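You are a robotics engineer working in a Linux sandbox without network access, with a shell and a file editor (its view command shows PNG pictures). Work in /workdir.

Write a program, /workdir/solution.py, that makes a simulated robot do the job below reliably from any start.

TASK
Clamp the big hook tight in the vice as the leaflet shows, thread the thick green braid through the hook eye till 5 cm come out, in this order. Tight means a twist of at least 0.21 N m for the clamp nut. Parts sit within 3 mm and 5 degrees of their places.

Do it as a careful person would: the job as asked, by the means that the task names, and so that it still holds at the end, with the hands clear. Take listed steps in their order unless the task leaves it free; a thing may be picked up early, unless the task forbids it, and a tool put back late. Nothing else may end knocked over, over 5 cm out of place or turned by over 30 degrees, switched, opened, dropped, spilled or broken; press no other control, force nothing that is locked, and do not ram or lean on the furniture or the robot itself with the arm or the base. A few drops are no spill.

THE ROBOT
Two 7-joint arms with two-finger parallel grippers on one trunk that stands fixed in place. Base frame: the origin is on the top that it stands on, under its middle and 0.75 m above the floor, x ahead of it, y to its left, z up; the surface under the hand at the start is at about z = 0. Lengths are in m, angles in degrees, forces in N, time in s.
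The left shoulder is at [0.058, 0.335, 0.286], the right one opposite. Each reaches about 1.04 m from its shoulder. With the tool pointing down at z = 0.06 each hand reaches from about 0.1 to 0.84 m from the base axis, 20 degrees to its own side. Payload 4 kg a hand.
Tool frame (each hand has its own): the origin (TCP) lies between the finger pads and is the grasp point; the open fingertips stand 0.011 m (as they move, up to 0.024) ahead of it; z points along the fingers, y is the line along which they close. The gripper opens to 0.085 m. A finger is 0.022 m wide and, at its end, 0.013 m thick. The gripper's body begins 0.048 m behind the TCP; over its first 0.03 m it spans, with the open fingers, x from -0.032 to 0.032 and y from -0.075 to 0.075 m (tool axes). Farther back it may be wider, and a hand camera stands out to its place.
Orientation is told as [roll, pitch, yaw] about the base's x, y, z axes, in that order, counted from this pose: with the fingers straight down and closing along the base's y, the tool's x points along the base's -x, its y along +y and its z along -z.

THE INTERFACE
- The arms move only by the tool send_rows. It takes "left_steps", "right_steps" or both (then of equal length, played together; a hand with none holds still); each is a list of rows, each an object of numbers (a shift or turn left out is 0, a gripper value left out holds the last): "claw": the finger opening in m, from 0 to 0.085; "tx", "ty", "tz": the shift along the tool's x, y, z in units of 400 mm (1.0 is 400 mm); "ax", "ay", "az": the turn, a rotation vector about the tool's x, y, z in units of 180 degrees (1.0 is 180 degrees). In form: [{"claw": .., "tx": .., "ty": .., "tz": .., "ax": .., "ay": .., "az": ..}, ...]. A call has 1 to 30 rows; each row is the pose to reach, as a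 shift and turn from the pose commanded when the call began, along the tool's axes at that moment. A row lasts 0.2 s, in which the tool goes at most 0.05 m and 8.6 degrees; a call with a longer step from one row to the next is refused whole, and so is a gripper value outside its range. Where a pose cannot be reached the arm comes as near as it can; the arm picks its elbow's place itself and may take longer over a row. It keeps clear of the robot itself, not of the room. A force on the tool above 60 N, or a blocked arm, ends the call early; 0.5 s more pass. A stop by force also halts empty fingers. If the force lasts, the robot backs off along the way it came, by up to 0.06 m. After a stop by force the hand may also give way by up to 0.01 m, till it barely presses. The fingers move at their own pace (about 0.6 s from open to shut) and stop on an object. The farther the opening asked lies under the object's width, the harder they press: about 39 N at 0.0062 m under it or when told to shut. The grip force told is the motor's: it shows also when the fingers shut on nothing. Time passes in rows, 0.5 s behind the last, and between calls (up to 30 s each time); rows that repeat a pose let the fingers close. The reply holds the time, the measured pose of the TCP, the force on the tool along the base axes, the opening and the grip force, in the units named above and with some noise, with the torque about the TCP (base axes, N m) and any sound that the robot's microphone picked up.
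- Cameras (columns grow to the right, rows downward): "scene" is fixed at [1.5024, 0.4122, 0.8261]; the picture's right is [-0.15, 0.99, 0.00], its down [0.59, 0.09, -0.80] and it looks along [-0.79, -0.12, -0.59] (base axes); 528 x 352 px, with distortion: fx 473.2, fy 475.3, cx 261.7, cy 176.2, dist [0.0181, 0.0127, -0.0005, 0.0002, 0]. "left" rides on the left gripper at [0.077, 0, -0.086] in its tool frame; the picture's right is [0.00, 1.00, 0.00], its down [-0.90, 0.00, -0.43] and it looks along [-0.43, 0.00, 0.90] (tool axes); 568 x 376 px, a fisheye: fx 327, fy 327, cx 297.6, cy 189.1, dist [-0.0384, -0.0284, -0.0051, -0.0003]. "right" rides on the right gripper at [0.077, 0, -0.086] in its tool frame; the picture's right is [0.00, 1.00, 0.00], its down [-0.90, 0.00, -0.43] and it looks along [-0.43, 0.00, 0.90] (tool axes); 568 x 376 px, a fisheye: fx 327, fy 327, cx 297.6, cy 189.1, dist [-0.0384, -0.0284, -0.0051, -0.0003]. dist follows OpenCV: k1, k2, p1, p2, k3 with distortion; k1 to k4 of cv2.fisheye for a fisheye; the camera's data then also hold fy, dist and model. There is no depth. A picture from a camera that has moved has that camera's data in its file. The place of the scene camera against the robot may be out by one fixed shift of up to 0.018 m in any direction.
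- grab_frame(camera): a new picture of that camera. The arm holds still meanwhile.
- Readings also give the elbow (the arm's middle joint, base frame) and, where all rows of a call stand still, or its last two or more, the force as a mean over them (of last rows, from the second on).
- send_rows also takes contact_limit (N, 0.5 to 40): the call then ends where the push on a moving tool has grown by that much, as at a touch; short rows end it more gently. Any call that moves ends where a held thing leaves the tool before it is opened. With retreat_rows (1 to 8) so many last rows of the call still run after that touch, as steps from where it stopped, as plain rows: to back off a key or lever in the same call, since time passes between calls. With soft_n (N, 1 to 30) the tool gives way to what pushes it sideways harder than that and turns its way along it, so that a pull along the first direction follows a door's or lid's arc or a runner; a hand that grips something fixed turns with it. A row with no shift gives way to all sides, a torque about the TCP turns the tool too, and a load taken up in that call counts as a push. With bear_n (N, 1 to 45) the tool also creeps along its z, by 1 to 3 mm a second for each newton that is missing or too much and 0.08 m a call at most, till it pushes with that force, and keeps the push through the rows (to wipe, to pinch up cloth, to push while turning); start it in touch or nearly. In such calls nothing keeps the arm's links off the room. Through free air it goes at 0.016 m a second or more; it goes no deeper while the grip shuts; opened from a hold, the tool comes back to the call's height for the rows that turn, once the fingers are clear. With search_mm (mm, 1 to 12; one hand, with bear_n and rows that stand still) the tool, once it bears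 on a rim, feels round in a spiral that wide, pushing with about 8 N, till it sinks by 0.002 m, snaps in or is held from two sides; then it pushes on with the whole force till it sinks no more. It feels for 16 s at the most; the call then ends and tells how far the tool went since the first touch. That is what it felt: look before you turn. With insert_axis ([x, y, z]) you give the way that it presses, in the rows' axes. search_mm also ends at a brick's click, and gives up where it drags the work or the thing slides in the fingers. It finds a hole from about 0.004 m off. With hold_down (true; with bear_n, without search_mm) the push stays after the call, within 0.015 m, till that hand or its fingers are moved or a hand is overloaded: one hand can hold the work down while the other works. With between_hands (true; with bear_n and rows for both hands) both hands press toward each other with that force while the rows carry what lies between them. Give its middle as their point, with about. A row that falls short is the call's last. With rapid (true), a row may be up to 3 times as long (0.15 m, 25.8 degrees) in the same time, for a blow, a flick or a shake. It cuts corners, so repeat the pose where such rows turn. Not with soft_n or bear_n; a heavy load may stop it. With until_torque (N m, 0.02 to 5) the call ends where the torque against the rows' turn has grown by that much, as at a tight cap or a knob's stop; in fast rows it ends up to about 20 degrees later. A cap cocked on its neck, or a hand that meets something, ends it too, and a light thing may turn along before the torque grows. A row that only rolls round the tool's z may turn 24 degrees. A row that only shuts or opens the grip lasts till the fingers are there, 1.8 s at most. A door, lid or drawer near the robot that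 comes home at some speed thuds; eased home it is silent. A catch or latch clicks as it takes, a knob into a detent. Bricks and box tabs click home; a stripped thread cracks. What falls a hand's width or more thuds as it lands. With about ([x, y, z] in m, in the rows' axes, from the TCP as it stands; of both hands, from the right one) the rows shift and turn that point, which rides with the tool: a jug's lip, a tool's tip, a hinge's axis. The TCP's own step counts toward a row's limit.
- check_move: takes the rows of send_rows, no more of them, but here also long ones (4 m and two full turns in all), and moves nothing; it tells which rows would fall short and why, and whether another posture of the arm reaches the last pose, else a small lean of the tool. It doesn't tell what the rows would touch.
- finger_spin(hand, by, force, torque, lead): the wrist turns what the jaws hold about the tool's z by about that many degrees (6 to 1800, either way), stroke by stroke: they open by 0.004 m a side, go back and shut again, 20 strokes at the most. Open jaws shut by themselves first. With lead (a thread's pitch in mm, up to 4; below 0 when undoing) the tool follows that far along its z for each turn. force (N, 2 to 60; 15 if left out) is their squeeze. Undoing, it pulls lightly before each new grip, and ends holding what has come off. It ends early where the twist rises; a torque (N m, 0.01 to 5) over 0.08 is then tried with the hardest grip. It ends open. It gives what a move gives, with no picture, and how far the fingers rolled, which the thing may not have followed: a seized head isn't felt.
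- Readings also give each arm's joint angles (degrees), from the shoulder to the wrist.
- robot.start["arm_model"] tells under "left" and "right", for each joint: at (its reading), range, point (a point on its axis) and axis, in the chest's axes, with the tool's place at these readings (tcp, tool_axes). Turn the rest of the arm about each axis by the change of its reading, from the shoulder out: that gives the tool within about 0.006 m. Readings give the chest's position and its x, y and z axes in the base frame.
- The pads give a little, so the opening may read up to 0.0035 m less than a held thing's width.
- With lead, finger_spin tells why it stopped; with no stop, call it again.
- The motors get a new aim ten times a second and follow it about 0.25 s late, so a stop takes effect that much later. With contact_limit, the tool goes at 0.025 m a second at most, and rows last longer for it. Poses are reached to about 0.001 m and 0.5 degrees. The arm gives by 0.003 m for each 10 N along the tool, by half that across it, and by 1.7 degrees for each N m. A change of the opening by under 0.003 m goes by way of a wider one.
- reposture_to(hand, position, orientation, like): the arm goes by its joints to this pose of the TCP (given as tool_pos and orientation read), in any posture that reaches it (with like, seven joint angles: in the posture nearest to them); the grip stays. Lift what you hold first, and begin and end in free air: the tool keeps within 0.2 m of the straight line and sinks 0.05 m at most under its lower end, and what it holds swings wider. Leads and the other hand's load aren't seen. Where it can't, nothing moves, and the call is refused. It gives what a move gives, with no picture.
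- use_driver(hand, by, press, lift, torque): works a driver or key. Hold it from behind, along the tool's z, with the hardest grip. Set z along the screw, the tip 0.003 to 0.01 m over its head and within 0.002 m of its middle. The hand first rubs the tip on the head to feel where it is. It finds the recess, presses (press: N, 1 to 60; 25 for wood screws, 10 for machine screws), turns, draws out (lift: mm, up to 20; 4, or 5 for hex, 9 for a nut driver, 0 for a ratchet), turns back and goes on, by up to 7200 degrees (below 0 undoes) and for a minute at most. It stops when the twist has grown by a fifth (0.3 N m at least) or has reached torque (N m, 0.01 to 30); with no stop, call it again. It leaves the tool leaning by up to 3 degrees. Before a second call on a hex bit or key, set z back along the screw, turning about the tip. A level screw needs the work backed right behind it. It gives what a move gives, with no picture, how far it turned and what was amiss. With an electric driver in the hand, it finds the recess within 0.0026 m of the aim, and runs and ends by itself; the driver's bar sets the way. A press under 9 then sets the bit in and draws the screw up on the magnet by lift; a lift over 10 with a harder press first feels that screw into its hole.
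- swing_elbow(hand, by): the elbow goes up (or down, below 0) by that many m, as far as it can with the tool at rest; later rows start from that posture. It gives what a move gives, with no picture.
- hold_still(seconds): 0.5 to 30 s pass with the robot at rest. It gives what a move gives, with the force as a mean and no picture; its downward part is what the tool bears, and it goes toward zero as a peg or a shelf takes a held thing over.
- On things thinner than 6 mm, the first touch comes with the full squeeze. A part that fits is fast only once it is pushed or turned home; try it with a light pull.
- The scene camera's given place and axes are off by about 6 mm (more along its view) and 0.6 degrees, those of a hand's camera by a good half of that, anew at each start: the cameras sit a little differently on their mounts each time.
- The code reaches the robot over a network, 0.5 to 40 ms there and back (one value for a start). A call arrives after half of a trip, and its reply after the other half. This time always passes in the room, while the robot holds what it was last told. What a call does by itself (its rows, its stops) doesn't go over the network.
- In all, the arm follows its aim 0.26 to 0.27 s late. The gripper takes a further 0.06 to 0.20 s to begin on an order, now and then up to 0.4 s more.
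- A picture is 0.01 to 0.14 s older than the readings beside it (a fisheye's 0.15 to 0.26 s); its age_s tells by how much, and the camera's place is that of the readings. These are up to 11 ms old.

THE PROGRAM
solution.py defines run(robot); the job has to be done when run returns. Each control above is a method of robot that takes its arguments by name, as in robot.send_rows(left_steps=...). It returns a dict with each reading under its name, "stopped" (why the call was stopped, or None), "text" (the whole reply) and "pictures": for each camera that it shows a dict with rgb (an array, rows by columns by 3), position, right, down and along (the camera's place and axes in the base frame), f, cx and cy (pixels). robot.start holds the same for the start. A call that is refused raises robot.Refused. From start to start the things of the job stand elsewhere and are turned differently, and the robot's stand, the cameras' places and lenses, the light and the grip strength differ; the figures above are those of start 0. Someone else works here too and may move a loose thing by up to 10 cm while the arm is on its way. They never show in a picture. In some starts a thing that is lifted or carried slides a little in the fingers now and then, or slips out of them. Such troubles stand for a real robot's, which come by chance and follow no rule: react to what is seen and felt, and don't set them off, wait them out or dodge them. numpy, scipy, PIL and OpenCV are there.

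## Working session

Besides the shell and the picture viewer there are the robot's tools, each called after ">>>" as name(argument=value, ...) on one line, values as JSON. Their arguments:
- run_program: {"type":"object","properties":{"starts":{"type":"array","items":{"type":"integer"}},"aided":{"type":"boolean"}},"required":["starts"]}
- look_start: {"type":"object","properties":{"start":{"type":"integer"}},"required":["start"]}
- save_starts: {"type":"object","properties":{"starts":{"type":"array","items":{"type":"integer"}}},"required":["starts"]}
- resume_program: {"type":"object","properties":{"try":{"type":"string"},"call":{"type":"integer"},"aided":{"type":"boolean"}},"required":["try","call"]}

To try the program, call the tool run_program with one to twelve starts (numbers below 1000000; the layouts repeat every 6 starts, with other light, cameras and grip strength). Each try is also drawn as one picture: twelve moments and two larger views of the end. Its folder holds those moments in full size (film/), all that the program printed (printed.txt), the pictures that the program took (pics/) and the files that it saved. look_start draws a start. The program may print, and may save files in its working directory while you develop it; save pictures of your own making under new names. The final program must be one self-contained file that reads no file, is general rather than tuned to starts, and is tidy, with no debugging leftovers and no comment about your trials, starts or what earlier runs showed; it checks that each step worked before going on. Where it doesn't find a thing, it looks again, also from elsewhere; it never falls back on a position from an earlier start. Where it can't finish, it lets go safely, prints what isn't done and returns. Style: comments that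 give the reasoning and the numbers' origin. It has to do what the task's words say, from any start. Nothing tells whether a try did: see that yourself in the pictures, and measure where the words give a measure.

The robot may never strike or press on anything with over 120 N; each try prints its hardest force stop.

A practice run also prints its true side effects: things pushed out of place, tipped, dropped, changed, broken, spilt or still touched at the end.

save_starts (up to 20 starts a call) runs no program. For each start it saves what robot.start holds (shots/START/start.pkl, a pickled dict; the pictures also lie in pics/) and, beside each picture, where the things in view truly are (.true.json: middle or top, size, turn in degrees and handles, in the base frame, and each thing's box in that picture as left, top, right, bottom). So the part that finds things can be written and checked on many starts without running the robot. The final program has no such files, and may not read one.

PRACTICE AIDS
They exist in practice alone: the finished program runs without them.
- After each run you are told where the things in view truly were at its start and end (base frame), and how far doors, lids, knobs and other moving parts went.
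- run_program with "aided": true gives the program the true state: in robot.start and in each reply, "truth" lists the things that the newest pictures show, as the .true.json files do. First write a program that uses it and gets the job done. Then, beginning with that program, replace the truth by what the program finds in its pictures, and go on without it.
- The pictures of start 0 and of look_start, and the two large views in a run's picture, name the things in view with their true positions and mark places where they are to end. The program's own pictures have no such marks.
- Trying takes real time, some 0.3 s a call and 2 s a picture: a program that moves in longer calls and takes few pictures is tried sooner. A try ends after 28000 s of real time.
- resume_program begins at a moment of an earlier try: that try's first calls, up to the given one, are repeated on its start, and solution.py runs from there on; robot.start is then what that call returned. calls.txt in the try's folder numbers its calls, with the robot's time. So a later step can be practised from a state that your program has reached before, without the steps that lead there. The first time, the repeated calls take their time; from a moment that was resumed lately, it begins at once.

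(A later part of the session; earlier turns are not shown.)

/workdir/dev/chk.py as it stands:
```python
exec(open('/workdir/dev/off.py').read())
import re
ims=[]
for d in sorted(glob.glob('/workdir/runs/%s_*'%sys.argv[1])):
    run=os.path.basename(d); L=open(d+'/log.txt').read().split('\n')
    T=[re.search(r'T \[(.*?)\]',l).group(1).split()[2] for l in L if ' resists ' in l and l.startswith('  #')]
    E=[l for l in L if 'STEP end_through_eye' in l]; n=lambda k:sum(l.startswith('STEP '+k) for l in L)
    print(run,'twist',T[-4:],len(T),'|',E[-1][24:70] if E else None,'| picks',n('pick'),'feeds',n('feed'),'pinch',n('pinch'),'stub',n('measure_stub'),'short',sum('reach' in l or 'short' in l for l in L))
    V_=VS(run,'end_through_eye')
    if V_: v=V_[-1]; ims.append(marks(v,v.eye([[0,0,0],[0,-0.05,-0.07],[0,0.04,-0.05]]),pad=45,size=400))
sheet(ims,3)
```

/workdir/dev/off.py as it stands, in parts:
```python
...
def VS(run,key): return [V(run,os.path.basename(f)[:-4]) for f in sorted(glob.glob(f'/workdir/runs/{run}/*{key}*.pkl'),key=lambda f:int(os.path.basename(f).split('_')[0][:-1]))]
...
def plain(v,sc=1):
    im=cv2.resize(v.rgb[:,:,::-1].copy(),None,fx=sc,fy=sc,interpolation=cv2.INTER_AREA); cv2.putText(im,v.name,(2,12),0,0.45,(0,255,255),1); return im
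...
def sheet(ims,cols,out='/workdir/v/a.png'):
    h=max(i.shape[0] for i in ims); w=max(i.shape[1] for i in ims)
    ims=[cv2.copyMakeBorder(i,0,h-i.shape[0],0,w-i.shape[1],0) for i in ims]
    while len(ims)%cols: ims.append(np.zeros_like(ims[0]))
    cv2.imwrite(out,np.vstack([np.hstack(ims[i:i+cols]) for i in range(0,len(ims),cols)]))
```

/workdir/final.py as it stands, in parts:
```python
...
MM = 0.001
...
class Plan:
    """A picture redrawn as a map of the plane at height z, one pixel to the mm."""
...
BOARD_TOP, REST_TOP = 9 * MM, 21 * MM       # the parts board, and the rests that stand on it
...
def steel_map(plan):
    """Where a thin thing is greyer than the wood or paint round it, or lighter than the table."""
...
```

View /workdir/v/a.png

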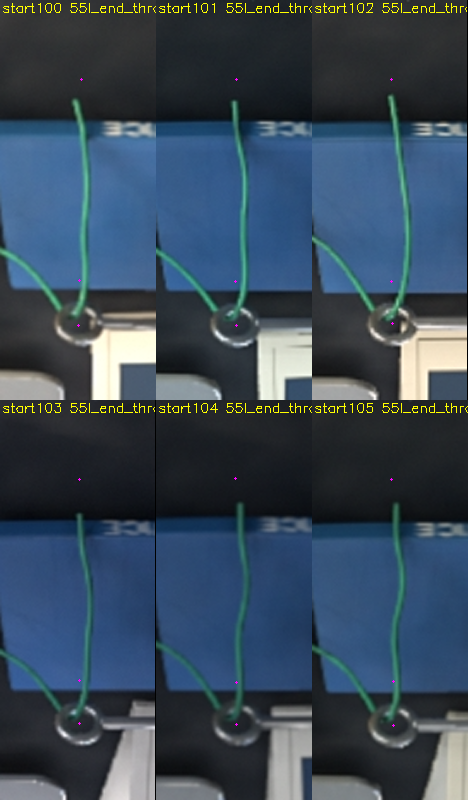

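View /workdir/runs/030_start102/film.png

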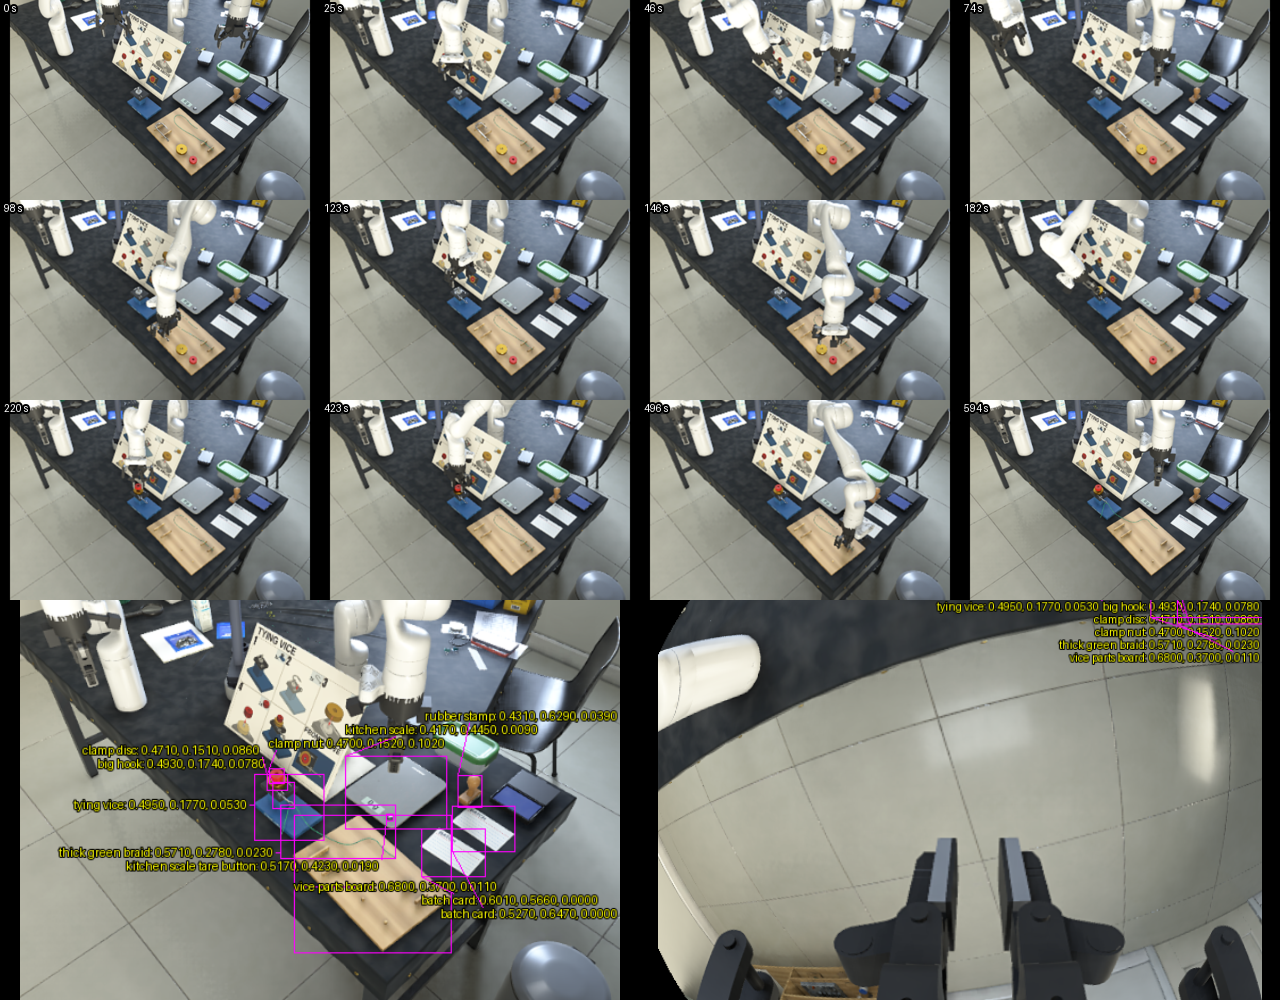

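>>> run_program(starts=[106,107,108,109,110,111,112,113,114,115,116,117])

```text
start 106: the program ran to its end; ended at 575 s after 278 calls; force stops 0; side effects: none; picture: runs/031_start106/film.png
truly, at the start (base frame, m): big hook middle [0.657, 0.269, 0.023], turned 41.0 degrees; clamp disc middle [0.745, 0.344, 0.015], turned 41.0 degrees; clamp nut middle [0.798, 0.39, 0.019], turned 41.0 degrees; thick green braid middle [0.632, 0.38, 0.012]; hook eye top [0.704, 0.284, 0.023], turned 41.0 degrees; vice leaflet middle [0.246, 0.169, 0.133], turned 48.0 degrees; tying vice middle [0.495, 0.177, 0.053], turned 45.0 degrees; kitchen scale middle [0.417, 0.445, 0.009], turned 45.0 degrees; rubber stamp middle [0.431, 0.629, 0.039], turned 135.0 degrees; lid middle [0.279, 0.633, 0.059], turned 45.0 degrees; kitchen scale tare button middle [0.517, 0.423, 0.019], slid to -0.0 (shut 0.0, open 0.002); rig tub middle [0.279, 0.633, 0.03], turned 45.0 degrees; batch card middle [0.527, 0.647, 0.0], turned 45.0 degrees; batch card middle [0.601, 0.566, 0.0], turned 49.0 degrees; ink pad middle [0.453, 0.742, 0.008], turned 45.0 degrees; hook box lid middle [0.124, 0.51, 0.029], turned to -0.0 degrees (shut 0.0, open 160.0)
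truly, at the end (base frame, m): big hook middle [0.492, 0.175, 0.078], turned 45.0 degrees; clamp disc middle [0.47, 0.151, 0.086], turned 39.0 degrees; clamp nut middle [0.47, 0.152, 0.102], turned -18.0 degrees; thick green braid middle [0.568, 0.279, 0.023]; hook eye top [0.537, 0.193, 0.078], turned 45.0 degrees; kitchen scale tare button middle [0.517, 0.423, 0.019], slid to -0.0 (shut 0.0, open 0.002); vice parts board middle [0.678, 0.36, 0.011], turned 41.0 degrees; batch card middle [0.601, 0.566, 0.0], turned 49.0 degrees; kitchen scale middle [0.417, 0.445, 0.009], turned 45.0 degrees; tying vice middle [0.495, 0.177, 0.053], turned 45.0 degrees; rubber stamp middle [0.431, 0.629, 0.039], turned 135.0 degrees; batch card middle [0.527, 0.647, 0.0], turned 45.0 degrees
truly, parts that move: kitchen scale tare button slides from 0 (shut) to 2 (open) mm: -0 at the start, -0 to -0 on the way, -0 at the end; hook box lid turns from 0 (shut) to 160 (open) degrees: -0 at the start, -0 to -0 on the way, -0 at the end; ink pad lid turns from 0 (shut) to 180 (open) degrees: 180 at the start, 180 to 180 on the way, 180 at the end
The hook is clamped tight and the braid hangs through its eye.

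start 107: the program ran to its end; ended at 549 s after 270 calls; force stops 0; side effects: none; picture: runs/031_start107/film.png
truly, at the start (base frame, m): big hook middle [0.677, 0.265, 0.023], turned 43.0 degrees; clamp disc middle [0.761, 0.344, 0.015], turned 43.0 degrees; clamp nut middle [0.811, 0.392, 0.019], turned 43.0 degrees; thick green braid middle [0.646, 0.374, 0.012]; hook eye top [0.722, 0.282, 0.023], turned 43.0 degrees; vice leaflet middle [0.23, 0.176, 0.133], turned 48.0 degrees; lid middle [0.279, 0.633, 0.059], turned 45.0 degrees; tying vice middle [0.495, 0.177, 0.053], turned 45.0 degrees; rubber stamp middle [0.431, 0.629, 0.039], turned 135.0 degrees; kitchen scale middle [0.417, 0.445, 0.009], turned 45.0 degrees; kitchen scale tare button middle [0.517, 0.424, 0.019], slid to -0.0 (shut 0.0, open 0.002); hook box lid middle [0.124, 0.51, 0.029], turned to -0.0 degrees (shut 0.0, open 160.0); batch card middle [0.527, 0.647, 0.0], turned 45.0 degrees; ink pad middle [0.453, 0.742, 0.008], turned 45.0 degrees; batch card middle [0.601, 0.566, 0.0], turned 49.0 degrees; hook box middle [0.124, 0.51, 0.013], turned 69.0 degrees
truly, at the end (base frame, m): big hook middle [0.492, 0.174, 0.078], turned 46.0 degrees; clamp disc middle [0.471, 0.152, 0.086], turned 42.0 degrees; clamp nut middle [0.47, 0.152, 0.102], turned -13.0 degrees; thick green braid middle [0.574, 0.275, 0.023]; hook eye top [0.537, 0.193, 0.078], turned 46.0 degrees; kitchen scale tare button middle [0.517, 0.424, 0.019], slid to -0.0 (shut 0.0, open 0.002); vice parts board middle [0.694, 0.356, 0.011], turned 43.0 degrees; batch card middle [0.601, 0.566, 0.0], turned 49.0 degrees; kitchen scale middle [0.417, 0.445, 0.009], turned 45.0 degrees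; tying vice middle [0.495, 0.177, 0.053], turned 45.0 degrees; rubber stamp middle [0.431, 0.629, 0.039], turned 135.0 degrees; batch card middle [0.527, 0.647, 0.0], turned 45.0 degrees
truly, parts that move: kitchen scale tare button slides from 0 (shut) to 2 (open) mm: -0 at the start, -0 to -0 on the way, -0 at the end; hook box lid turns from 0 (shut) to 160 (open) degrees: -0 at the start, -0 to -0 on the way, -0 at the end
The hook is clamped tight and the braid hangs through its eye.

start 108: the program ran to its end; ended at 142 s after 91 calls; force stops 0; side effects: none; picture: runs/031_start108/film.png
truly, at the start (base frame, m): big hook middle [0.658, 0.279, 0.023], turned 40.0 degrees; clamp disc middle [0.746, 0.354, 0.015], turned 40.0 degrees; clamp nut middle [0.8, 0.399, 0.019], turned 40.0 degrees; thick green braid middle [0.634, 0.391, 0.012]; hook eye top [0.705, 0.294, 0.023], turned 40.0 degrees; vice leaflet middle [0.24, 0.184, 0.133], turned 45.0 degrees; tying vice middle [0.495, 0.177, 0.053], turned 45.0 degrees; kitchen scale tare button middle [0.517, 0.423, 0.019], slid to -0.0 (shut 0.0, open 0.002); kitchen scale middle [0.417, 0.445, 0.009], turned 45.0 degrees; rubber stamp middle [0.431, 0.629, 0.039], turned 135.0 degrees; lid middle [0.279, 0.633, 0.059], turned 45.0 degrees; batch card middle [0.601, 0.566, 0.0], turned 49.0 degrees; rig tub middle [0.279, 0.633, 0.03], turned 45.0 degrees; batch card middle [0.527, 0.647, 0.0], turned 45.0 degrees; vice parts board middle [0.68, 0.37, 0.011], turned 40.0 degrees
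truly, at the end (base frame, m): big hook middle [0.658, 0.279, 0.023], turned 40.0 degrees; clamp disc middle [0.746, 0.354, 0.015], turned 40.0 degrees; clamp nut middle [0.8, 0.399, 0.019], turned 40.0 degrees; thick green braid middle [0.634, 0.391, 0.012]; hook eye top [0.705, 0.294, 0.023], turned 40.0 degrees; kitchen scale tare button middle [0.517, 0.423, 0.019], slid to -0.0 (shut 0.0, open 0.002); vice parts board middle [0.68, 0.37, 0.011], turned 40.0 degrees; batch card middle [0.601, 0.566, 0.0], turned 49.0 degrees; kitchen scale middle [0.417, 0.445, 0.009], turned 45.0 degrees; tying vice middle [0.495, 0.177, 0.053], turned 45.0 degrees; rubber stamp middle [0.431, 0.629, 0.039], turned 135.0 degrees; batch card middle [0.527, 0.647, 0.0], turned 45.0 degrees
truly, parts that move: kitchen scale tare button slides from 0 (shut) to 2 (open) mm: -0 at the start, -0 to -0 on the way, -0 at the end
Not done: laying the hook in the vice, putting the disc on, tightening the nut, threading the braid (the big hook is not to be found).

start 109: the program ran to its end; ended at 547 s after 272 calls; force stops 0; side effects: none; picture: runs/031_start109/film.png
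truly, at the start (base frame, m): big hook middle [0.67, 0.288, 0.023], turned 44.0 degrees; clamp disc middle [0.752, 0.368, 0.015], turned 44.0 degrees; clamp nut middle [0.803, 0.417, 0.019], turned 44.0 degrees; thick green braid middle [0.637, 0.397, 0.012]; hook eye top [0.715, 0.305, 0.023], turned 44.0 degrees; vice leaflet middle [0.227, 0.182, 0.133], turned 38.0 degrees; kitchen scale middle [0.417, 0.445, 0.009], turned 45.0 degrees; tying vice middle [0.495, 0.177, 0.053], turned 45.0 degrees; kitchen scale tare button middle [0.517, 0.423, 0.019], slid to -0.0 (shut 0.0, open 0.002); lid middle [0.279, 0.633, 0.059], turned 45.0 degrees; rubber stamp middle [0.431, 0.629, 0.039], turned 135.0 degrees; rig tub middle [0.279, 0.633, 0.03], turned 45.0 degrees; batch card middle [0.527, 0.647, 0.0], turned 45.0 degrees; batch card middle [0.601, 0.566, 0.0], turned 49.0 degrees; hook box lid middle [0.124, 0.51, 0.029], turned to -0.0 degrees (shut 0.0, open 160.0); ink pad middle [0.453, 0.742, 0.008], turned 45.0 degrees
truly, at the end (base frame, m): big hook middle [0.492, 0.173, 0.078], turned 45.0 degrees; clamp disc middle [0.47, 0.152, 0.086], turned 41.0 degrees; clamp nut middle [0.47, 0.152, 0.102], turned -21.0 degrees; thick green braid middle [0.568, 0.278, 0.024]; hook eye top [0.538, 0.192, 0.078], turned 45.0 degrees; kitchen scale tare button middle [0.517, 0.423, 0.019], slid to -0.0 (shut 0.0, open 0.002); vice parts board middle [0.685, 0.38, 0.011], turned 44.0 degrees; batch card middle [0.601, 0.566, 0.0], turned 49.0 degrees; kitchen scale middle [0.417, 0.445, 0.009], turned 45.0 degrees; tying vice middle [0.495, 0.177, 0.053], turned 45.0 degrees; rubber stamp middle [0.431, 0.629, 0.039], turned 135.0 degrees; batch card middle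 [0.527, 0.647, 0.0], turned 45.0 degrees
truly, parts that move: kitchen scale tare button slides from 0 (shut) to 2 (open) mm: -0 at the start, -0 to -0 on the way, -0 at the end; hook box lid turns from 0 (shut) to 160 (open) degrees: -0 at the start, -0 to -0 on the way, -0 at the end; ink pad lid turns from 0 (shut) to 180 (open) degrees: 180 at the start, 180 to 180 on the way, 180 at the end
The hook is clamped tight and the braid hangs through its eye.

start 110: the program ran to its end; ended at 620 s after 330 calls; force stops 0; side effects: none; picture: runs/031_start110/film.png
truly, at the start (base frame, m): big hook middle [0.674, 0.281, 0.023], turned 45.0 degrees; clamp disc middle [0.755, 0.362, 0.015], turned 45.0 degrees; clamp nut middle [0.805, 0.412, 0.019], turned 45.0 degrees; thick green braid middle [0.64, 0.39, 0.012]; hook eye top [0.719, 0.299, 0.023], turned 45.0 degrees; vice leaflet middle [0.241, 0.162, 0.133], turned 46.0 degrees; kitchen scale middle [0.417, 0.445, 0.009], turned 45.0 degrees; kitchen scale tare button middle [0.517, 0.424, 0.019], slid to -0.0 (shut 0.0, open 0.002); tying vice middle [0.495, 0.177, 0.053], turned 45.0 degrees; rubber stamp middle [0.431, 0.629, 0.039], turned 135.0 degrees; lid middle [0.279, 0.633, 0.059], turned 45.0 degrees; batch card middle [0.601, 0.566, 0.0], turned 49.0 degrees; batch card middle [0.527, 0.647, 0.0], turned 45.0 degrees; rig tub middle [0.279, 0.633, 0.03], turned 45.0 degrees; ink pad middle [0.453, 0.742, 0.008], turned 45.0 degrees; vice parts board middle [0.688, 0.373, 0.011], turned 45.0 degrees
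truly, at the end (base frame, m): big hook middle [0.493, 0.175, 0.078], turned 45.0 degrees; clamp disc middle [0.47, 0.152, 0.086], turned 86.0 degrees; clamp nut middle [0.47, 0.152, 0.102], turned -17.0 degrees; thick green braid middle [0.57, 0.28, 0.023]; hook eye top [0.538, 0.193, 0.078], turned 45.0 degrees; kitchen scale tare button middle [0.517, 0.424, 0.019], slid to -0.0 (shut 0.0, open 0.002); vice parts board middle [0.688, 0.373, 0.011], turned 45.0 degrees; batch card middle [0.601, 0.566, 0.0], turned 49.0 degrees; kitchen scale middle [0.417, 0.445, 0.009], turned 45.0 degrees; tying vice middle [0.495, 0.177, 0.053], turned 45.0 degrees; rubber stamp middle [0.431, 0.629, 0.039], turned 135.0 degrees; batch card middle [0.527, 0.647, 0.0], turned 45.0 degrees
truly, parts that move: kitchen scale tare button slides from 0 (shut) to 2 (open) mm: -0 at the start, -0 to -0 on the way, -0 at the end; ink pad lid turns from 0 (shut) to 180 (open) degrees: 180 at the start, 180 to 180 on the way, 180 at the end
The clamp disc slipped out of the fingers.
The hook is clamped tight and the braid hangs through its eye.

start 111: the program ran to its end; ended at 571 s after 293 calls; force stops 0; side effects: none; picture: runs/031_start111/film.png
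truly, at the start (base frame, m): big hook middle [0.659, 0.254, 0.023], turned 44.0 degrees; clamp disc middle [0.742, 0.334, 0.015], turned 44.0 degrees; clamp nut middle [0.792, 0.383, 0.019], turned 44.0 degrees; thick green braid middle [0.627, 0.364, 0.012]; hook eye top [0.704, 0.272, 0.023], turned 44.0 degrees; lid middle [0.279, 0.633, 0.059], turned 45.0 degrees; kitchen scale middle [0.417, 0.445, 0.009], turned 45.0 degrees; rubber stamp middle [0.431, 0.629, 0.039], turned 135.0 degrees; kitchen scale tare button middle [0.517, 0.423, 0.019], slid to -0.0 (shut 0.0, open 0.002); vice leaflet middle [0.222, 0.18, 0.133], turned 40.0 degrees; rig tub middle [0.279, 0.633, 0.03], turned 45.0 degrees; tying vice middle [0.495, 0.177, 0.053], turned 45.0 degrees; batch card middle [0.527, 0.647, 0.0], turned 45.0 degrees; hook box lid middle [0.124, 0.51, 0.029], turned to -0.0 degrees (shut 0.0, open 160.0); batch card middle [0.601, 0.566, 0.0], turned 49.0 degrees; ink pad middle [0.453, 0.742, 0.008], turned 45.0 degrees
truly, at the end (base frame, m): big hook middle [0.492, 0.174, 0.078], turned 44.0 degrees; clamp disc middle [0.471, 0.151, 0.086], turned 44.0 degrees; clamp nut middle [0.47, 0.152, 0.102], turned -19.0 degrees; thick green braid middle [0.567, 0.274, 0.023]; hook eye top [0.537, 0.192, 0.078], turned 44.0 degrees; kitchen scale tare button middle [0.517, 0.423, 0.019], slid to -0.0 (shut 0.0, open 0.002); vice parts board middle [0.675, 0.346, 0.011], turned 44.0 degrees; batch card middle [0.601, 0.566, 0.0], turned 49.0 degrees; kitchen scale middle [0.417, 0.445, 0.009], turned 45.0 degrees; tying vice middle [0.495, 0.177, 0.053], turned 45.0 degrees; rubber stamp middle [0.431, 0.629, 0.039], turned 135.0 degrees; batch card middle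 [0.527, 0.647, 0.0], turned 45.0 degrees
truly, parts that move: kitchen scale tare button slides from 0 (shut) to 2 (open) mm: -0 at the start, -0 to -0 on the way, -0 at the end; hook box lid turns from 0 (shut) to 160 (open) degrees: -0 at the start, -0 to -0 on the way, -0 at the end; ink pad lid turns from 0 (shut) to 180 (open) degrees: 180 at the start, 180 to 180 on the way, 180 at the end
The hook is clamped tight and the braid hangs through its eye.

start 112: the program ran to its end; ended at 563 s after 273 calls; force stops 0; side effects: none; picture: runs/031_start112/film.png
truly, at the start (base frame, m): big hook middle [0.657, 0.269, 0.023], turned 41.0 degrees; clamp disc middle [0.745, 0.344, 0.015], turned 41.0 degrees; clamp nut middle [0.798, 0.39, 0.019], turned 41.0 degrees; thick green braid middle [0.632, 0.38, 0.012]; hook eye top [0.704, 0.284, 0.023], turned 41.0 degrees; rubber stamp middle [0.431, 0.629, 0.039], turned 135.0 degrees; lid middle [0.279, 0.633, 0.059], turned 45.0 degrees; batch card middle [0.527, 0.647, 0.0], turned 45.0 degrees; vice leaflet middle [0.246, 0.169, 0.133], turned 48.0 degrees; ink pad middle [0.453, 0.742, 0.008], turned 45.0 degrees; rig tub middle [0.279, 0.633, 0.03], turned 45.0 degrees; kitchen scale middle [0.417, 0.445, 0.009], turned 45.0 degrees; batch card middle [0.601, 0.566, 0.0], turned 49.0 degrees; kitchen scale tare button middle [0.517, 0.423, 0.019], slid to -0.0 (shut 0.0, open 0.002); ink pad lid middle [0.401, 0.794, 0.016], turned to 180.0 degrees (shut 0.0, open 180.0); tying vice middle [0.495, 0.177, 0.053], turned 45.0 degrees
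truly, at the end (base frame, m): big hook middle [0.492, 0.174, 0.078], turned 44.0 degrees; clamp disc middle [0.47, 0.153, 0.086], turned 39.0 degrees; clamp nut middle [0.47, 0.152, 0.102], turned -26.0 degrees; thick green braid middle [0.567, 0.28, 0.023]; hook eye top [0.538, 0.192, 0.078], turned 44.0 degrees; kitchen scale tare button middle [0.517, 0.423, 0.019], slid to -0.0 (shut 0.0, open 0.002); vice parts board middle [0.678, 0.36, 0.011], turned 41.0 degrees; batch card middle [0.601, 0.566, 0.0], turned 49.0 degrees; kitchen scale middle [0.417, 0.445, 0.009], turned 45.0 degrees; tying vice middle [0.495, 0.177, 0.053], turned 45.0 degrees; rubber stamp middle [0.431, 0.629, 0.039], turned 135.0 degrees; batch card middle [0.527, 0.647, 0.0], turned 45.0 degrees
truly, parts that move: kitchen scale tare button slides from 0 (shut) to 2 (open) mm: -0 at the start, -0 to -0 on the way, -0 at the end; ink pad lid turns from 0 (shut) to 180 (open) degrees: 180 at the start, 180 to 180 on the way, 180 at the end; hook box lid turns from 0 (shut) to 160 (open) degrees: -0 at the start, -0 to -0 on the way, -0 at the end
The hook is clamped tight and the braid hangs through its eye.

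start 113: the program ran to its end; ended at 57 s after 32 calls; force stops 0; side effects: none; picture: runs/031_start113/film.png
truly, at the start (base frame, m): big hook middle [0.677, 0.264, 0.023], turned 43.0 degrees; clamp disc middle [0.761, 0.344, 0.015], turned 43.0 degrees; clamp nut middle [0.812, 0.392, 0.019], turned 43.0 degrees; thick green braid middle [0.646, 0.374, 0.012]; hook eye top [0.723, 0.281, 0.023], turned 43.0 degrees; vice leaflet middle [0.23, 0.176, 0.133], turned 48.0 degrees; kitchen scale middle [0.417, 0.445, 0.009], turned 45.0 degrees; kitchen scale tare button middle [0.517, 0.423, 0.019], slid to -0.0 (shut 0.0, open 0.002); tying vice middle [0.495, 0.177, 0.053], turned 45.0 degrees; lid middle [0.279, 0.633, 0.059], turned 45.0 degrees; rubber stamp middle [0.431, 0.629, 0.039], turned 135.0 degrees; rig tub middle [0.279, 0.633, 0.03], turned 45.0 degrees; hook box lid middle [0.124, 0.51, 0.029], turned to -0.0 degrees (shut 0.0, open 160.0); batch card middle [0.601, 0.566, 0.0], turned 49.0 degrees; vice parts board middle [0.694, 0.356, 0.011], turned 43.0 degrees; hook box middle [0.124, 0.51, 0.013], turned 69.0 degrees
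truly, at the end (base frame, m): big hook middle [0.677, 0.264, 0.023], turned 43.0 degrees; clamp disc middle [0.761, 0.344, 0.015], turned 43.0 degrees; clamp nut middle [0.812, 0.392, 0.019], turned 43.0 degrees; thick green braid middle [0.646, 0.374, 0.012]; hook eye top [0.723, 0.281, 0.023], turned 43.0 degrees; kitchen scale tare button middle [0.517, 0.423, 0.019], slid to -0.0 (shut 0.0, open 0.002); vice parts board middle [0.694, 0.356, 0.011], turned 43.0 degrees; batch card middle [0.601, 0.566, 0.0], turned 49.0 degrees; kitchen scale middle [0.417, 0.445, 0.009], turned 45.0 degrees; tying vice middle [0.495, 0.177, 0.053], turned 45.0 degrees; rubber stamp middle [0.431, 0.629, 0.039], turned 135.0 degrees; batch card middle [0.527, 0.647, 0.0], turned 45.0 degrees
truly, parts that move: kitchen scale tare button slides from 0 (shut) to 2 (open) mm: -0 at the start, -0 to -0 on the way, -0 at the end; hook box lid turns from 0 (shut) to 160 (open) degrees: -0 at the start, -0 to -0 on the way, -0 at the end
Not done: finding the vice, laying the hook in the vice, putting the disc on, tightening the nut, threading the braid (the left hand falls short).

start 114: the program ran to its end; ended at 734 s after 412 calls; force stops 0; side effects: none; picture: runs/031_start114/film.png
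truly, at the start (base frame, m): big hook middle [0.658, 0.279, 0.023], turned 40.0 degrees; clamp disc middle [0.746, 0.354, 0.015], turned 40.0 degrees; clamp nut middle [0.8, 0.399, 0.019], turned 40.0 degrees; thick green braid middle [0.634, 0.391, 0.012]; hook eye top [0.705, 0.294, 0.023], turned 40.0 degrees; rubber stamp middle [0.431, 0.629, 0.039], turned 135.0 degrees; lid middle [0.279, 0.633, 0.059], turned 45.0 degrees; batch card middle [0.527, 0.647, 0.0], turned 45.0 degrees; kitchen scale middle [0.417, 0.445, 0.009], turned 45.0 degrees; vice leaflet middle [0.24, 0.184, 0.133], turned 45.0 degrees; batch card middle [0.601, 0.566, 0.0], turned 49.0 degrees; ink pad middle [0.453, 0.742, 0.008], turned 45.0 degrees; kitchen scale tare button middle [0.517, 0.423, 0.019], slid to -0.0 (shut 0.0, open 0.002); ink pad lid middle [0.401, 0.794, 0.016], turned to 180.0 degrees (shut 0.0, open 180.0); tying vice middle [0.495, 0.177, 0.053], turned 45.0 degrees; vice parts board middle [0.68, 0.37, 0.011], turned 40.0 degrees
truly, at the end (base frame, m): big hook middle [0.493, 0.175, 0.078], turned 45.0 degrees; clamp disc middle [0.47, 0.152, 0.086], turned 127.0 degrees; clamp nut middle [0.47, 0.152, 0.102], turned -11.0 degrees; thick green braid middle [0.571, 0.279, 0.023]; hook eye top [0.538, 0.193, 0.078], turned 45.0 degrees; kitchen scale tare button middle [0.517, 0.423, 0.019], slid to -0.0 (shut 0.0, open 0.002); vice parts board middle [0.68, 0.37, 0.011], turned 40.0 degrees; batch card middle [0.601, 0.566, 0.0], turned 49.0 degrees; kitchen scale middle [0.417, 0.445, 0.009], turned 45.0 degrees; tying vice middle [0.495, 0.177, 0.053], turned 45.0 degrees; rubber stamp middle [0.431, 0.629, 0.039], turned 135.0 degrees; batch card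 middle [0.527, 0.647, 0.0], turned 45.0 degrees
truly, parts that move: kitchen scale tare button slides from 0 (shut) to 2 (open) mm: -0 at the start, -0 to -0 on the way, -0 at the end; ink pad lid turns from 0 (shut) to 180 (open) degrees: 180 at the start, 180 to 180 on the way, 180 at the end
The clamp disc slipped out of the fingers.
The clamp disc slipped out of the fingers.
The clamp disc slipped out of the fingers.
The hook is clamped tight and the braid hangs through its eye.

start 115: the program ran to its end; ended at 553 s after 277 calls; force stops 0; side effects: none; picture: runs/031_start115/film.png
truly, at the start (base frame, m): big hook middle [0.67, 0.288, 0.023], turned 44.0 degrees; clamp disc middle [0.752, 0.368, 0.015], turned 44.0 degrees; clamp nut middle [0.803, 0.417, 0.019], turned 44.0 degrees; thick green braid middle [0.637, 0.397, 0.012]; hook eye top [0.715, 0.305, 0.023], turned 44.0 degrees; vice leaflet middle [0.227, 0.182, 0.133], turned 38.0 degrees; tying vice middle [0.495, 0.177, 0.053], turned 45.0 degrees; kitchen scale middle [0.417, 0.445, 0.009], turned 45.0 degrees; kitchen scale tare button middle [0.517, 0.423, 0.019], slid to -0.0 (shut 0.0, open 0.002); rubber stamp middle [0.431, 0.629, 0.039], turned 135.0 degrees; lid middle [0.279, 0.633, 0.059], turned 45.0 degrees; rig tub middle [0.279, 0.633, 0.03], turned 45.0 degrees; batch card middle [0.601, 0.566, 0.0], turned 49.0 degrees; batch card middle [0.527, 0.647, 0.0], turned 45.0 degrees; ink pad middle [0.453, 0.742, 0.008], turned 45.0 degrees; vice parts board middle [0.685, 0.38, 0.011], turned 44.0 degrees
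truly, at the end (base frame, m): big hook middle [0.492, 0.174, 0.078], turned 45.0 degrees; clamp disc middle [0.47, 0.152, 0.086], turned 41.0 degrees; clamp nut middle [0.47, 0.152, 0.102], turned -19.0 degrees; thick green braid middle [0.567, 0.279, 0.023]; hook eye top [0.537, 0.192, 0.078], turned 45.0 degrees; kitchen scale tare button middle [0.517, 0.423, 0.019], slid to -0.0 (shut 0.0, open 0.002); vice parts board middle [0.685, 0.38, 0.011], turned 44.0 degrees; batch card middle [0.601, 0.566, 0.0], turned 49.0 degrees; kitchen scale middle [0.417, 0.445, 0.009], turned 45.0 degrees; tying vice middle [0.495, 0.177, 0.053], turned 45.0 degrees; rubber stamp middle [0.431, 0.629, 0.039], turned 135.0 degrees; batch card middle [0.527, 0.647, 0.0], turned 45.0 degrees
truly, parts that move: kitchen scale tare button slides from 0 (shut) to 2 (open) mm: -0 at the start, -0 to -0 on the way, -0 at the end; hook box lid turns from 0 (shut) to 160 (open) degrees: -0 at the start, -0 to -0 on the way, -0 at the end; ink pad lid turns from 0 (shut) to 180 (open) degrees: 180 at the start, 180 to 180 on the way, 180 at the end
The hook is clamped tight and the braid hangs through its eye.

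start 116: the program ran to its end; ended at 557 s after 280 calls; force stops 0; side effects: none; picture: runs/031_start116/film.png
truly, at the start (base frame, m): big hook middle [0.674, 0.281, 0.023], turned 45.0 degrees; clamp disc middle [0.755, 0.362, 0.015], turned 45.0 degrees; clamp nut middle [0.805, 0.412, 0.019], turned 45.0 degrees; thick green braid middle [0.64, 0.39, 0.012]; hook eye top [0.719, 0.299, 0.023], turned 45.0 degrees; vice leaflet middle [0.241, 0.162, 0.133], turned 46.0 degrees; tying vice middle [0.495, 0.177, 0.053], turned 45.0 degrees; rubber stamp middle [0.431, 0.629, 0.039], turned 135.0 degrees; kitchen scale middle [0.417, 0.445, 0.009], turned 45.0 degrees; lid middle [0.279, 0.633, 0.059], turned 45.0 degrees; kitchen scale tare button middle [0.517, 0.423, 0.019], slid to -0.0 (shut 0.0, open 0.002); rig tub middle [0.279, 0.633, 0.03], turned 45.0 degrees; batch card middle [0.527, 0.647, 0.0], turned 45.0 degrees; batch card middle [0.601, 0.566, 0.0], turned 49.0 degrees; ink pad middle [0.453, 0.742, 0.008], turned 45.0 degrees; ink pad lid middle [0.401, 0.794, 0.016], turned to 180.0 degrees (shut 0.0, open 180.0)
truly, at the end (base frame, m): big hook middle [0.493, 0.174, 0.078], turned 45.0 degrees; clamp disc middle [0.47, 0.151, 0.086], turned 43.0 degrees; clamp nut middle [0.47, 0.152, 0.102], turned -18.0 degrees; thick green braid middle [0.57, 0.282, 0.023]; hook eye top [0.538, 0.193, 0.078], turned 45.0 degrees; kitchen scale tare button middle [0.517, 0.423, 0.019], slid to -0.0 (shut 0.0, open 0.002); vice parts board middle [0.688, 0.373, 0.011], turned 45.0 degrees; batch card middle [0.601, 0.566, 0.0], turned 49.0 degrees; kitchen scale middle [0.417, 0.445, 0.009], turned 45.0 degrees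; tying vice middle [0.495, 0.177, 0.053], turned 45.0 degrees; rubber stamp middle [0.431, 0.629, 0.039], turned 135.0 degrees; batch card middle [0.527, 0.647, 0.0], turned 45.0 degrees
truly, parts that move: kitchen scale tare button slides from 0 (shut) to 2 (open) mm: -0 at the start, -0 to -0 on the way, -0 at the end; ink pad lid turns from 0 (shut) to 180 (open) degrees: 180 at the start, 180 to 180 on the way, 180 at the end; hook box lid turns from 0 (shut) to 160 (open) degrees: -0 at the start, -0 to -0 on the way, -0 at the end
The hook is clamped tight and the braid hangs through its eye.

start 117: the program ran to its end; ended at 569 s after 289 calls; force stops 0; side effects: none; picture: runs/031_start117/film.png
truly, at the start (base frame, m): big hook middle [0.659, 0.254, 0.023], turned 44.0 degrees; clamp disc middle [0.742, 0.334, 0.015], turned 44.0 degrees; clamp nut middle [0.792, 0.383, 0.019], turned 44.0 degrees; thick green braid middle [0.627, 0.364, 0.012]; hook eye top [0.704, 0.272, 0.023], turned 44.0 degrees; vice leaflet middle [0.222, 0.18, 0.133], turned 40.0 degrees; kitchen scale middle [0.417, 0.445, 0.009], turned 45.0 degrees; tying vice middle [0.495, 0.177, 0.053], turned 45.0 degrees; kitchen scale tare button middle [0.517, 0.423, 0.019], slid to -0.0 (shut 0.0, open 0.002); lid middle [0.279, 0.633, 0.059], turned 45.0 degrees; rubber stamp middle [0.431, 0.629, 0.039], turned 135.0 degrees; rig tub middle [0.279, 0.633, 0.03], turned 45.0 degrees; batch card middle [0.527, 0.647, 0.0], turned 45.0 degrees; batch card middle [0.601, 0.566, 0.0], turned 49.0 degrees; hook box lid middle [0.124, 0.51, 0.029], turned to -0.0 degrees (shut 0.0, open 160.0); ink pad middle [0.453, 0.742, 0.008], turned 45.0 degrees
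truly, at the end (base frame, m): big hook middle [0.492, 0.173, 0.078], turned 45.0 degrees; clamp disc middle [0.47, 0.152, 0.086], turned 43.0 degrees; clamp nut middle [0.47, 0.152, 0.102], turned -27.0 degrees; thick green braid middle [0.567, 0.272, 0.023]; hook eye top [0.538, 0.192, 0.078], turned 45.0 degrees; kitchen scale tare button middle [0.517, 0.423, 0.019], slid to -0.0 (shut 0.0, open 0.002); vice parts board middle [0.674, 0.346, 0.011], turned 44.0 degrees; batch card middle [0.601, 0.566, 0.0], turned 49.0 degrees; kitchen scale middle [0.417, 0.445, 0.009], turned 45.0 degrees; tying vice middle [0.495, 0.177, 0.053], turned 45.0 degrees; rubber stamp middle [0.431, 0.629, 0.039], turned 135.0 degrees; batch card middle [0.527, 0.647, 0.0], turned 45.0 degrees
truly, parts that move: kitchen scale tare button slides from 0 (shut) to 2 (open) mm: -0 at the start, -0 to -0 on the way, -0 at the end; hook box lid turns from 0 (shut) to 160 (open) degrees: -0 at the start, -0 to -0 on the way, -0 at the end; ink pad lid turns from 0 (shut) to 180 (open) degrees: 180 at the start, 180 to 180 on the way, 180 at the end
The hook is clamped tight and the braid hangs through its eye.
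```

```bash
cd /workdir; python dev/chk.py 031 | cut -c1-150; echo; grep -v '^ pic' runs/031_start113/log.txt | sed 's/send_r//; s/F \[[^]]*\]//; s/T \[[^]]*\]//' | cut -c1-170 | tail -12; echo; grep -v '^ pic\|^  #' runs/031_start108/log.txt | cut -c1-150; cat > dev/t38.py <<'E'
exec(open('/workdir/dev/off.py').read())
S=VS('031_start108','survey'); v=S[1]; pl=Plan(v,REST_TOP+2*MM,0.22); st=steel_map(pl)
ims=[plain(v),cv2.cvtColor((st*255).astype(np.uint8),cv2.COLOR_GRAY2BGR)[40:416]]
sheet(ims,2)
E
python dev/t38.py
```

```text
031_start106 twist ['0.04', '0.28', '0.31'] 3 |  line [ -2.89 -36.37 -72.06] .. [ 1.3  -2.76 - | picks 4 feeds 1 pinch 1 stub 1 short 0
031_start107 twist ['0.1', '0.3', '0.34'] 3 |  line [ -2.71 -38.6  -74.42] .. [-0.76 -2.06 - | picks 4 feeds 1 pinch 1 stub 1 short 0
031_start108 twist [] 0 | None | picks 0 feeds 0 pinch 0 stub 0 short 0
031_start109 twist ['0.24', '0.17', '0.3', '0.37'] 5 |  line [  0.97 -37.41 -76.19] .. [ 4.88 -5.52   | picks 4 feeds 1 pinch 1 stub 1 short 0
031_start110 twist ['0.02', '0.23', '0.35'] 3 |  line [ -0.27 -35.91 -73.21] .. [-1.31 -2.21 - | picks 5 feeds 1 pinch 1 stub 1 short 0
031_start111 twist ['0.05', '0.25', '0.2', '0.38'] 4 |  line [  1.13 -35.49 -72.7 ] .. [-0.07 -0.86 - | picks 4 feeds 1 pinch 1 stub 1 short 0
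031_start112 twist ['0.01', '0.37'] 2 |  line [ -3.59 -32.51 -71.33] .. [-0.56 -2.25 - | picks 4 feeds 1 pinch 1 stub 1 short 0
031_start113 twist [] 0 | None | picks 0 feeds 0 pinch 0 stub 0 short 6
031_start114 twist ['-0.09', '0.2', '0.35'] 3 |  line [ -1.38 -40.5  -77.25] .. [-0.83 -2.99 - | picks 7 feeds 1 pinch 1 stub 1 short 0
031_start115 twist ['0.', '0.09', '0.1', '0.34'] 4 |  line [  0.41 -38.95 -70.94] .. [ 4.3  -0.4  - | picks 4 feeds 1 pinch 1 stub 1 short 0
031_start116 twist ['0.01', '0.3', '0.35'] 3 |  line [ -1.79 -33.41 -68.27] .. [-1.1  -2.66 - | picks 4 feeds 1 pinch 1 stub 1 short 0
031_start117 twist ['-0.07', '0.25', '0.33'] 3 |  line [  0.93 -36.17 -74.81] .. [ 5.74 -5.6    | picks 4 feeds 1 pinch 1 stub 1 short 0

  #15 calibrate l  35.0 [  5.6   -1.52 206.4 ] [  2.6  -9.1 113.5]   w 0.0855 0.0 q7 10.7  
  #16 calibrate l  39.4 [  9.43   9.37 182.9 ] [ -0.1   0.  -95. ]   w 0.0855 0.0 q7 -132.3  
  #19 calibrate l  42.6 [-26.71   1.83 178.6 ] [   1.6   22.8 -131.7]   w 0.0855 0.1 q7 -146.4  left hand out of reach, approached as far as the arm can: row 6 (row 6: jo
  #22 calibrate l  45.7 [  9.48 -10.22 182.8 ] [  -0.1   -0.1 -179.8]   w 0.0855 0.0 q7 -81.2  
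  #25 calibrate l  48.6 [  5.15 -40.41 171.7 ] [ -4.1 -16.7 149.9]   w 0.0855 0.1 q7 -41.2  left hand out of reach, approached as far as the arm can: row 6 (row 6: joint 
  #28 calibrate l  51.1 [  1.51   3.57 183.3 ] [ -0.4  10.4 135.1]   w 0.0855 0.0 q7 -41.8  
  #31 calibrate l  53.9 [-41.02 -33.09 192.6 ] [ -7.4  -9.6 107.1]   w 0.0855 0.1 q7 -13.4  left hand out of reach, approached as far as the arm can: row 5 (row 5: joint 
STEP calibrate RAISED Trouble('the left hand falls short')
STEP get_bearings RAISED Trouble('the left hand falls short')
STEP rest_right  -> None #31
  #32 clear_hands l  57.1 [279.68  86.43 299.7 ] [-0.1  0.2 85. ]   w 0.0855 0.0 q7 67.1  
STEP clear_hands  -> None #32

STEP locate_vice  -> Pose[467.09 143.4   -0.  ] yaw 45.1 #6
 MOUNT 690 [0.85 1.19 4.65]
STEP calibrate  -> Pose[470.02 151.73  -0.  ] yaw 44.9 #28
 MOUNT 842 [ 1.15  3.83 -0.08]
STEP calibrate  -> Pose[469.88 151.79  -0.  ] yaw 44.8 #51
STEP get_bearings  -> None #53
STEP search RAISED Trouble('the big hook is not to be found')
STEP mount RAISED Trouble('the big hook is not to be found')
STEP rest_right  -> None #90
STEP clear_hands  -> None #91
```

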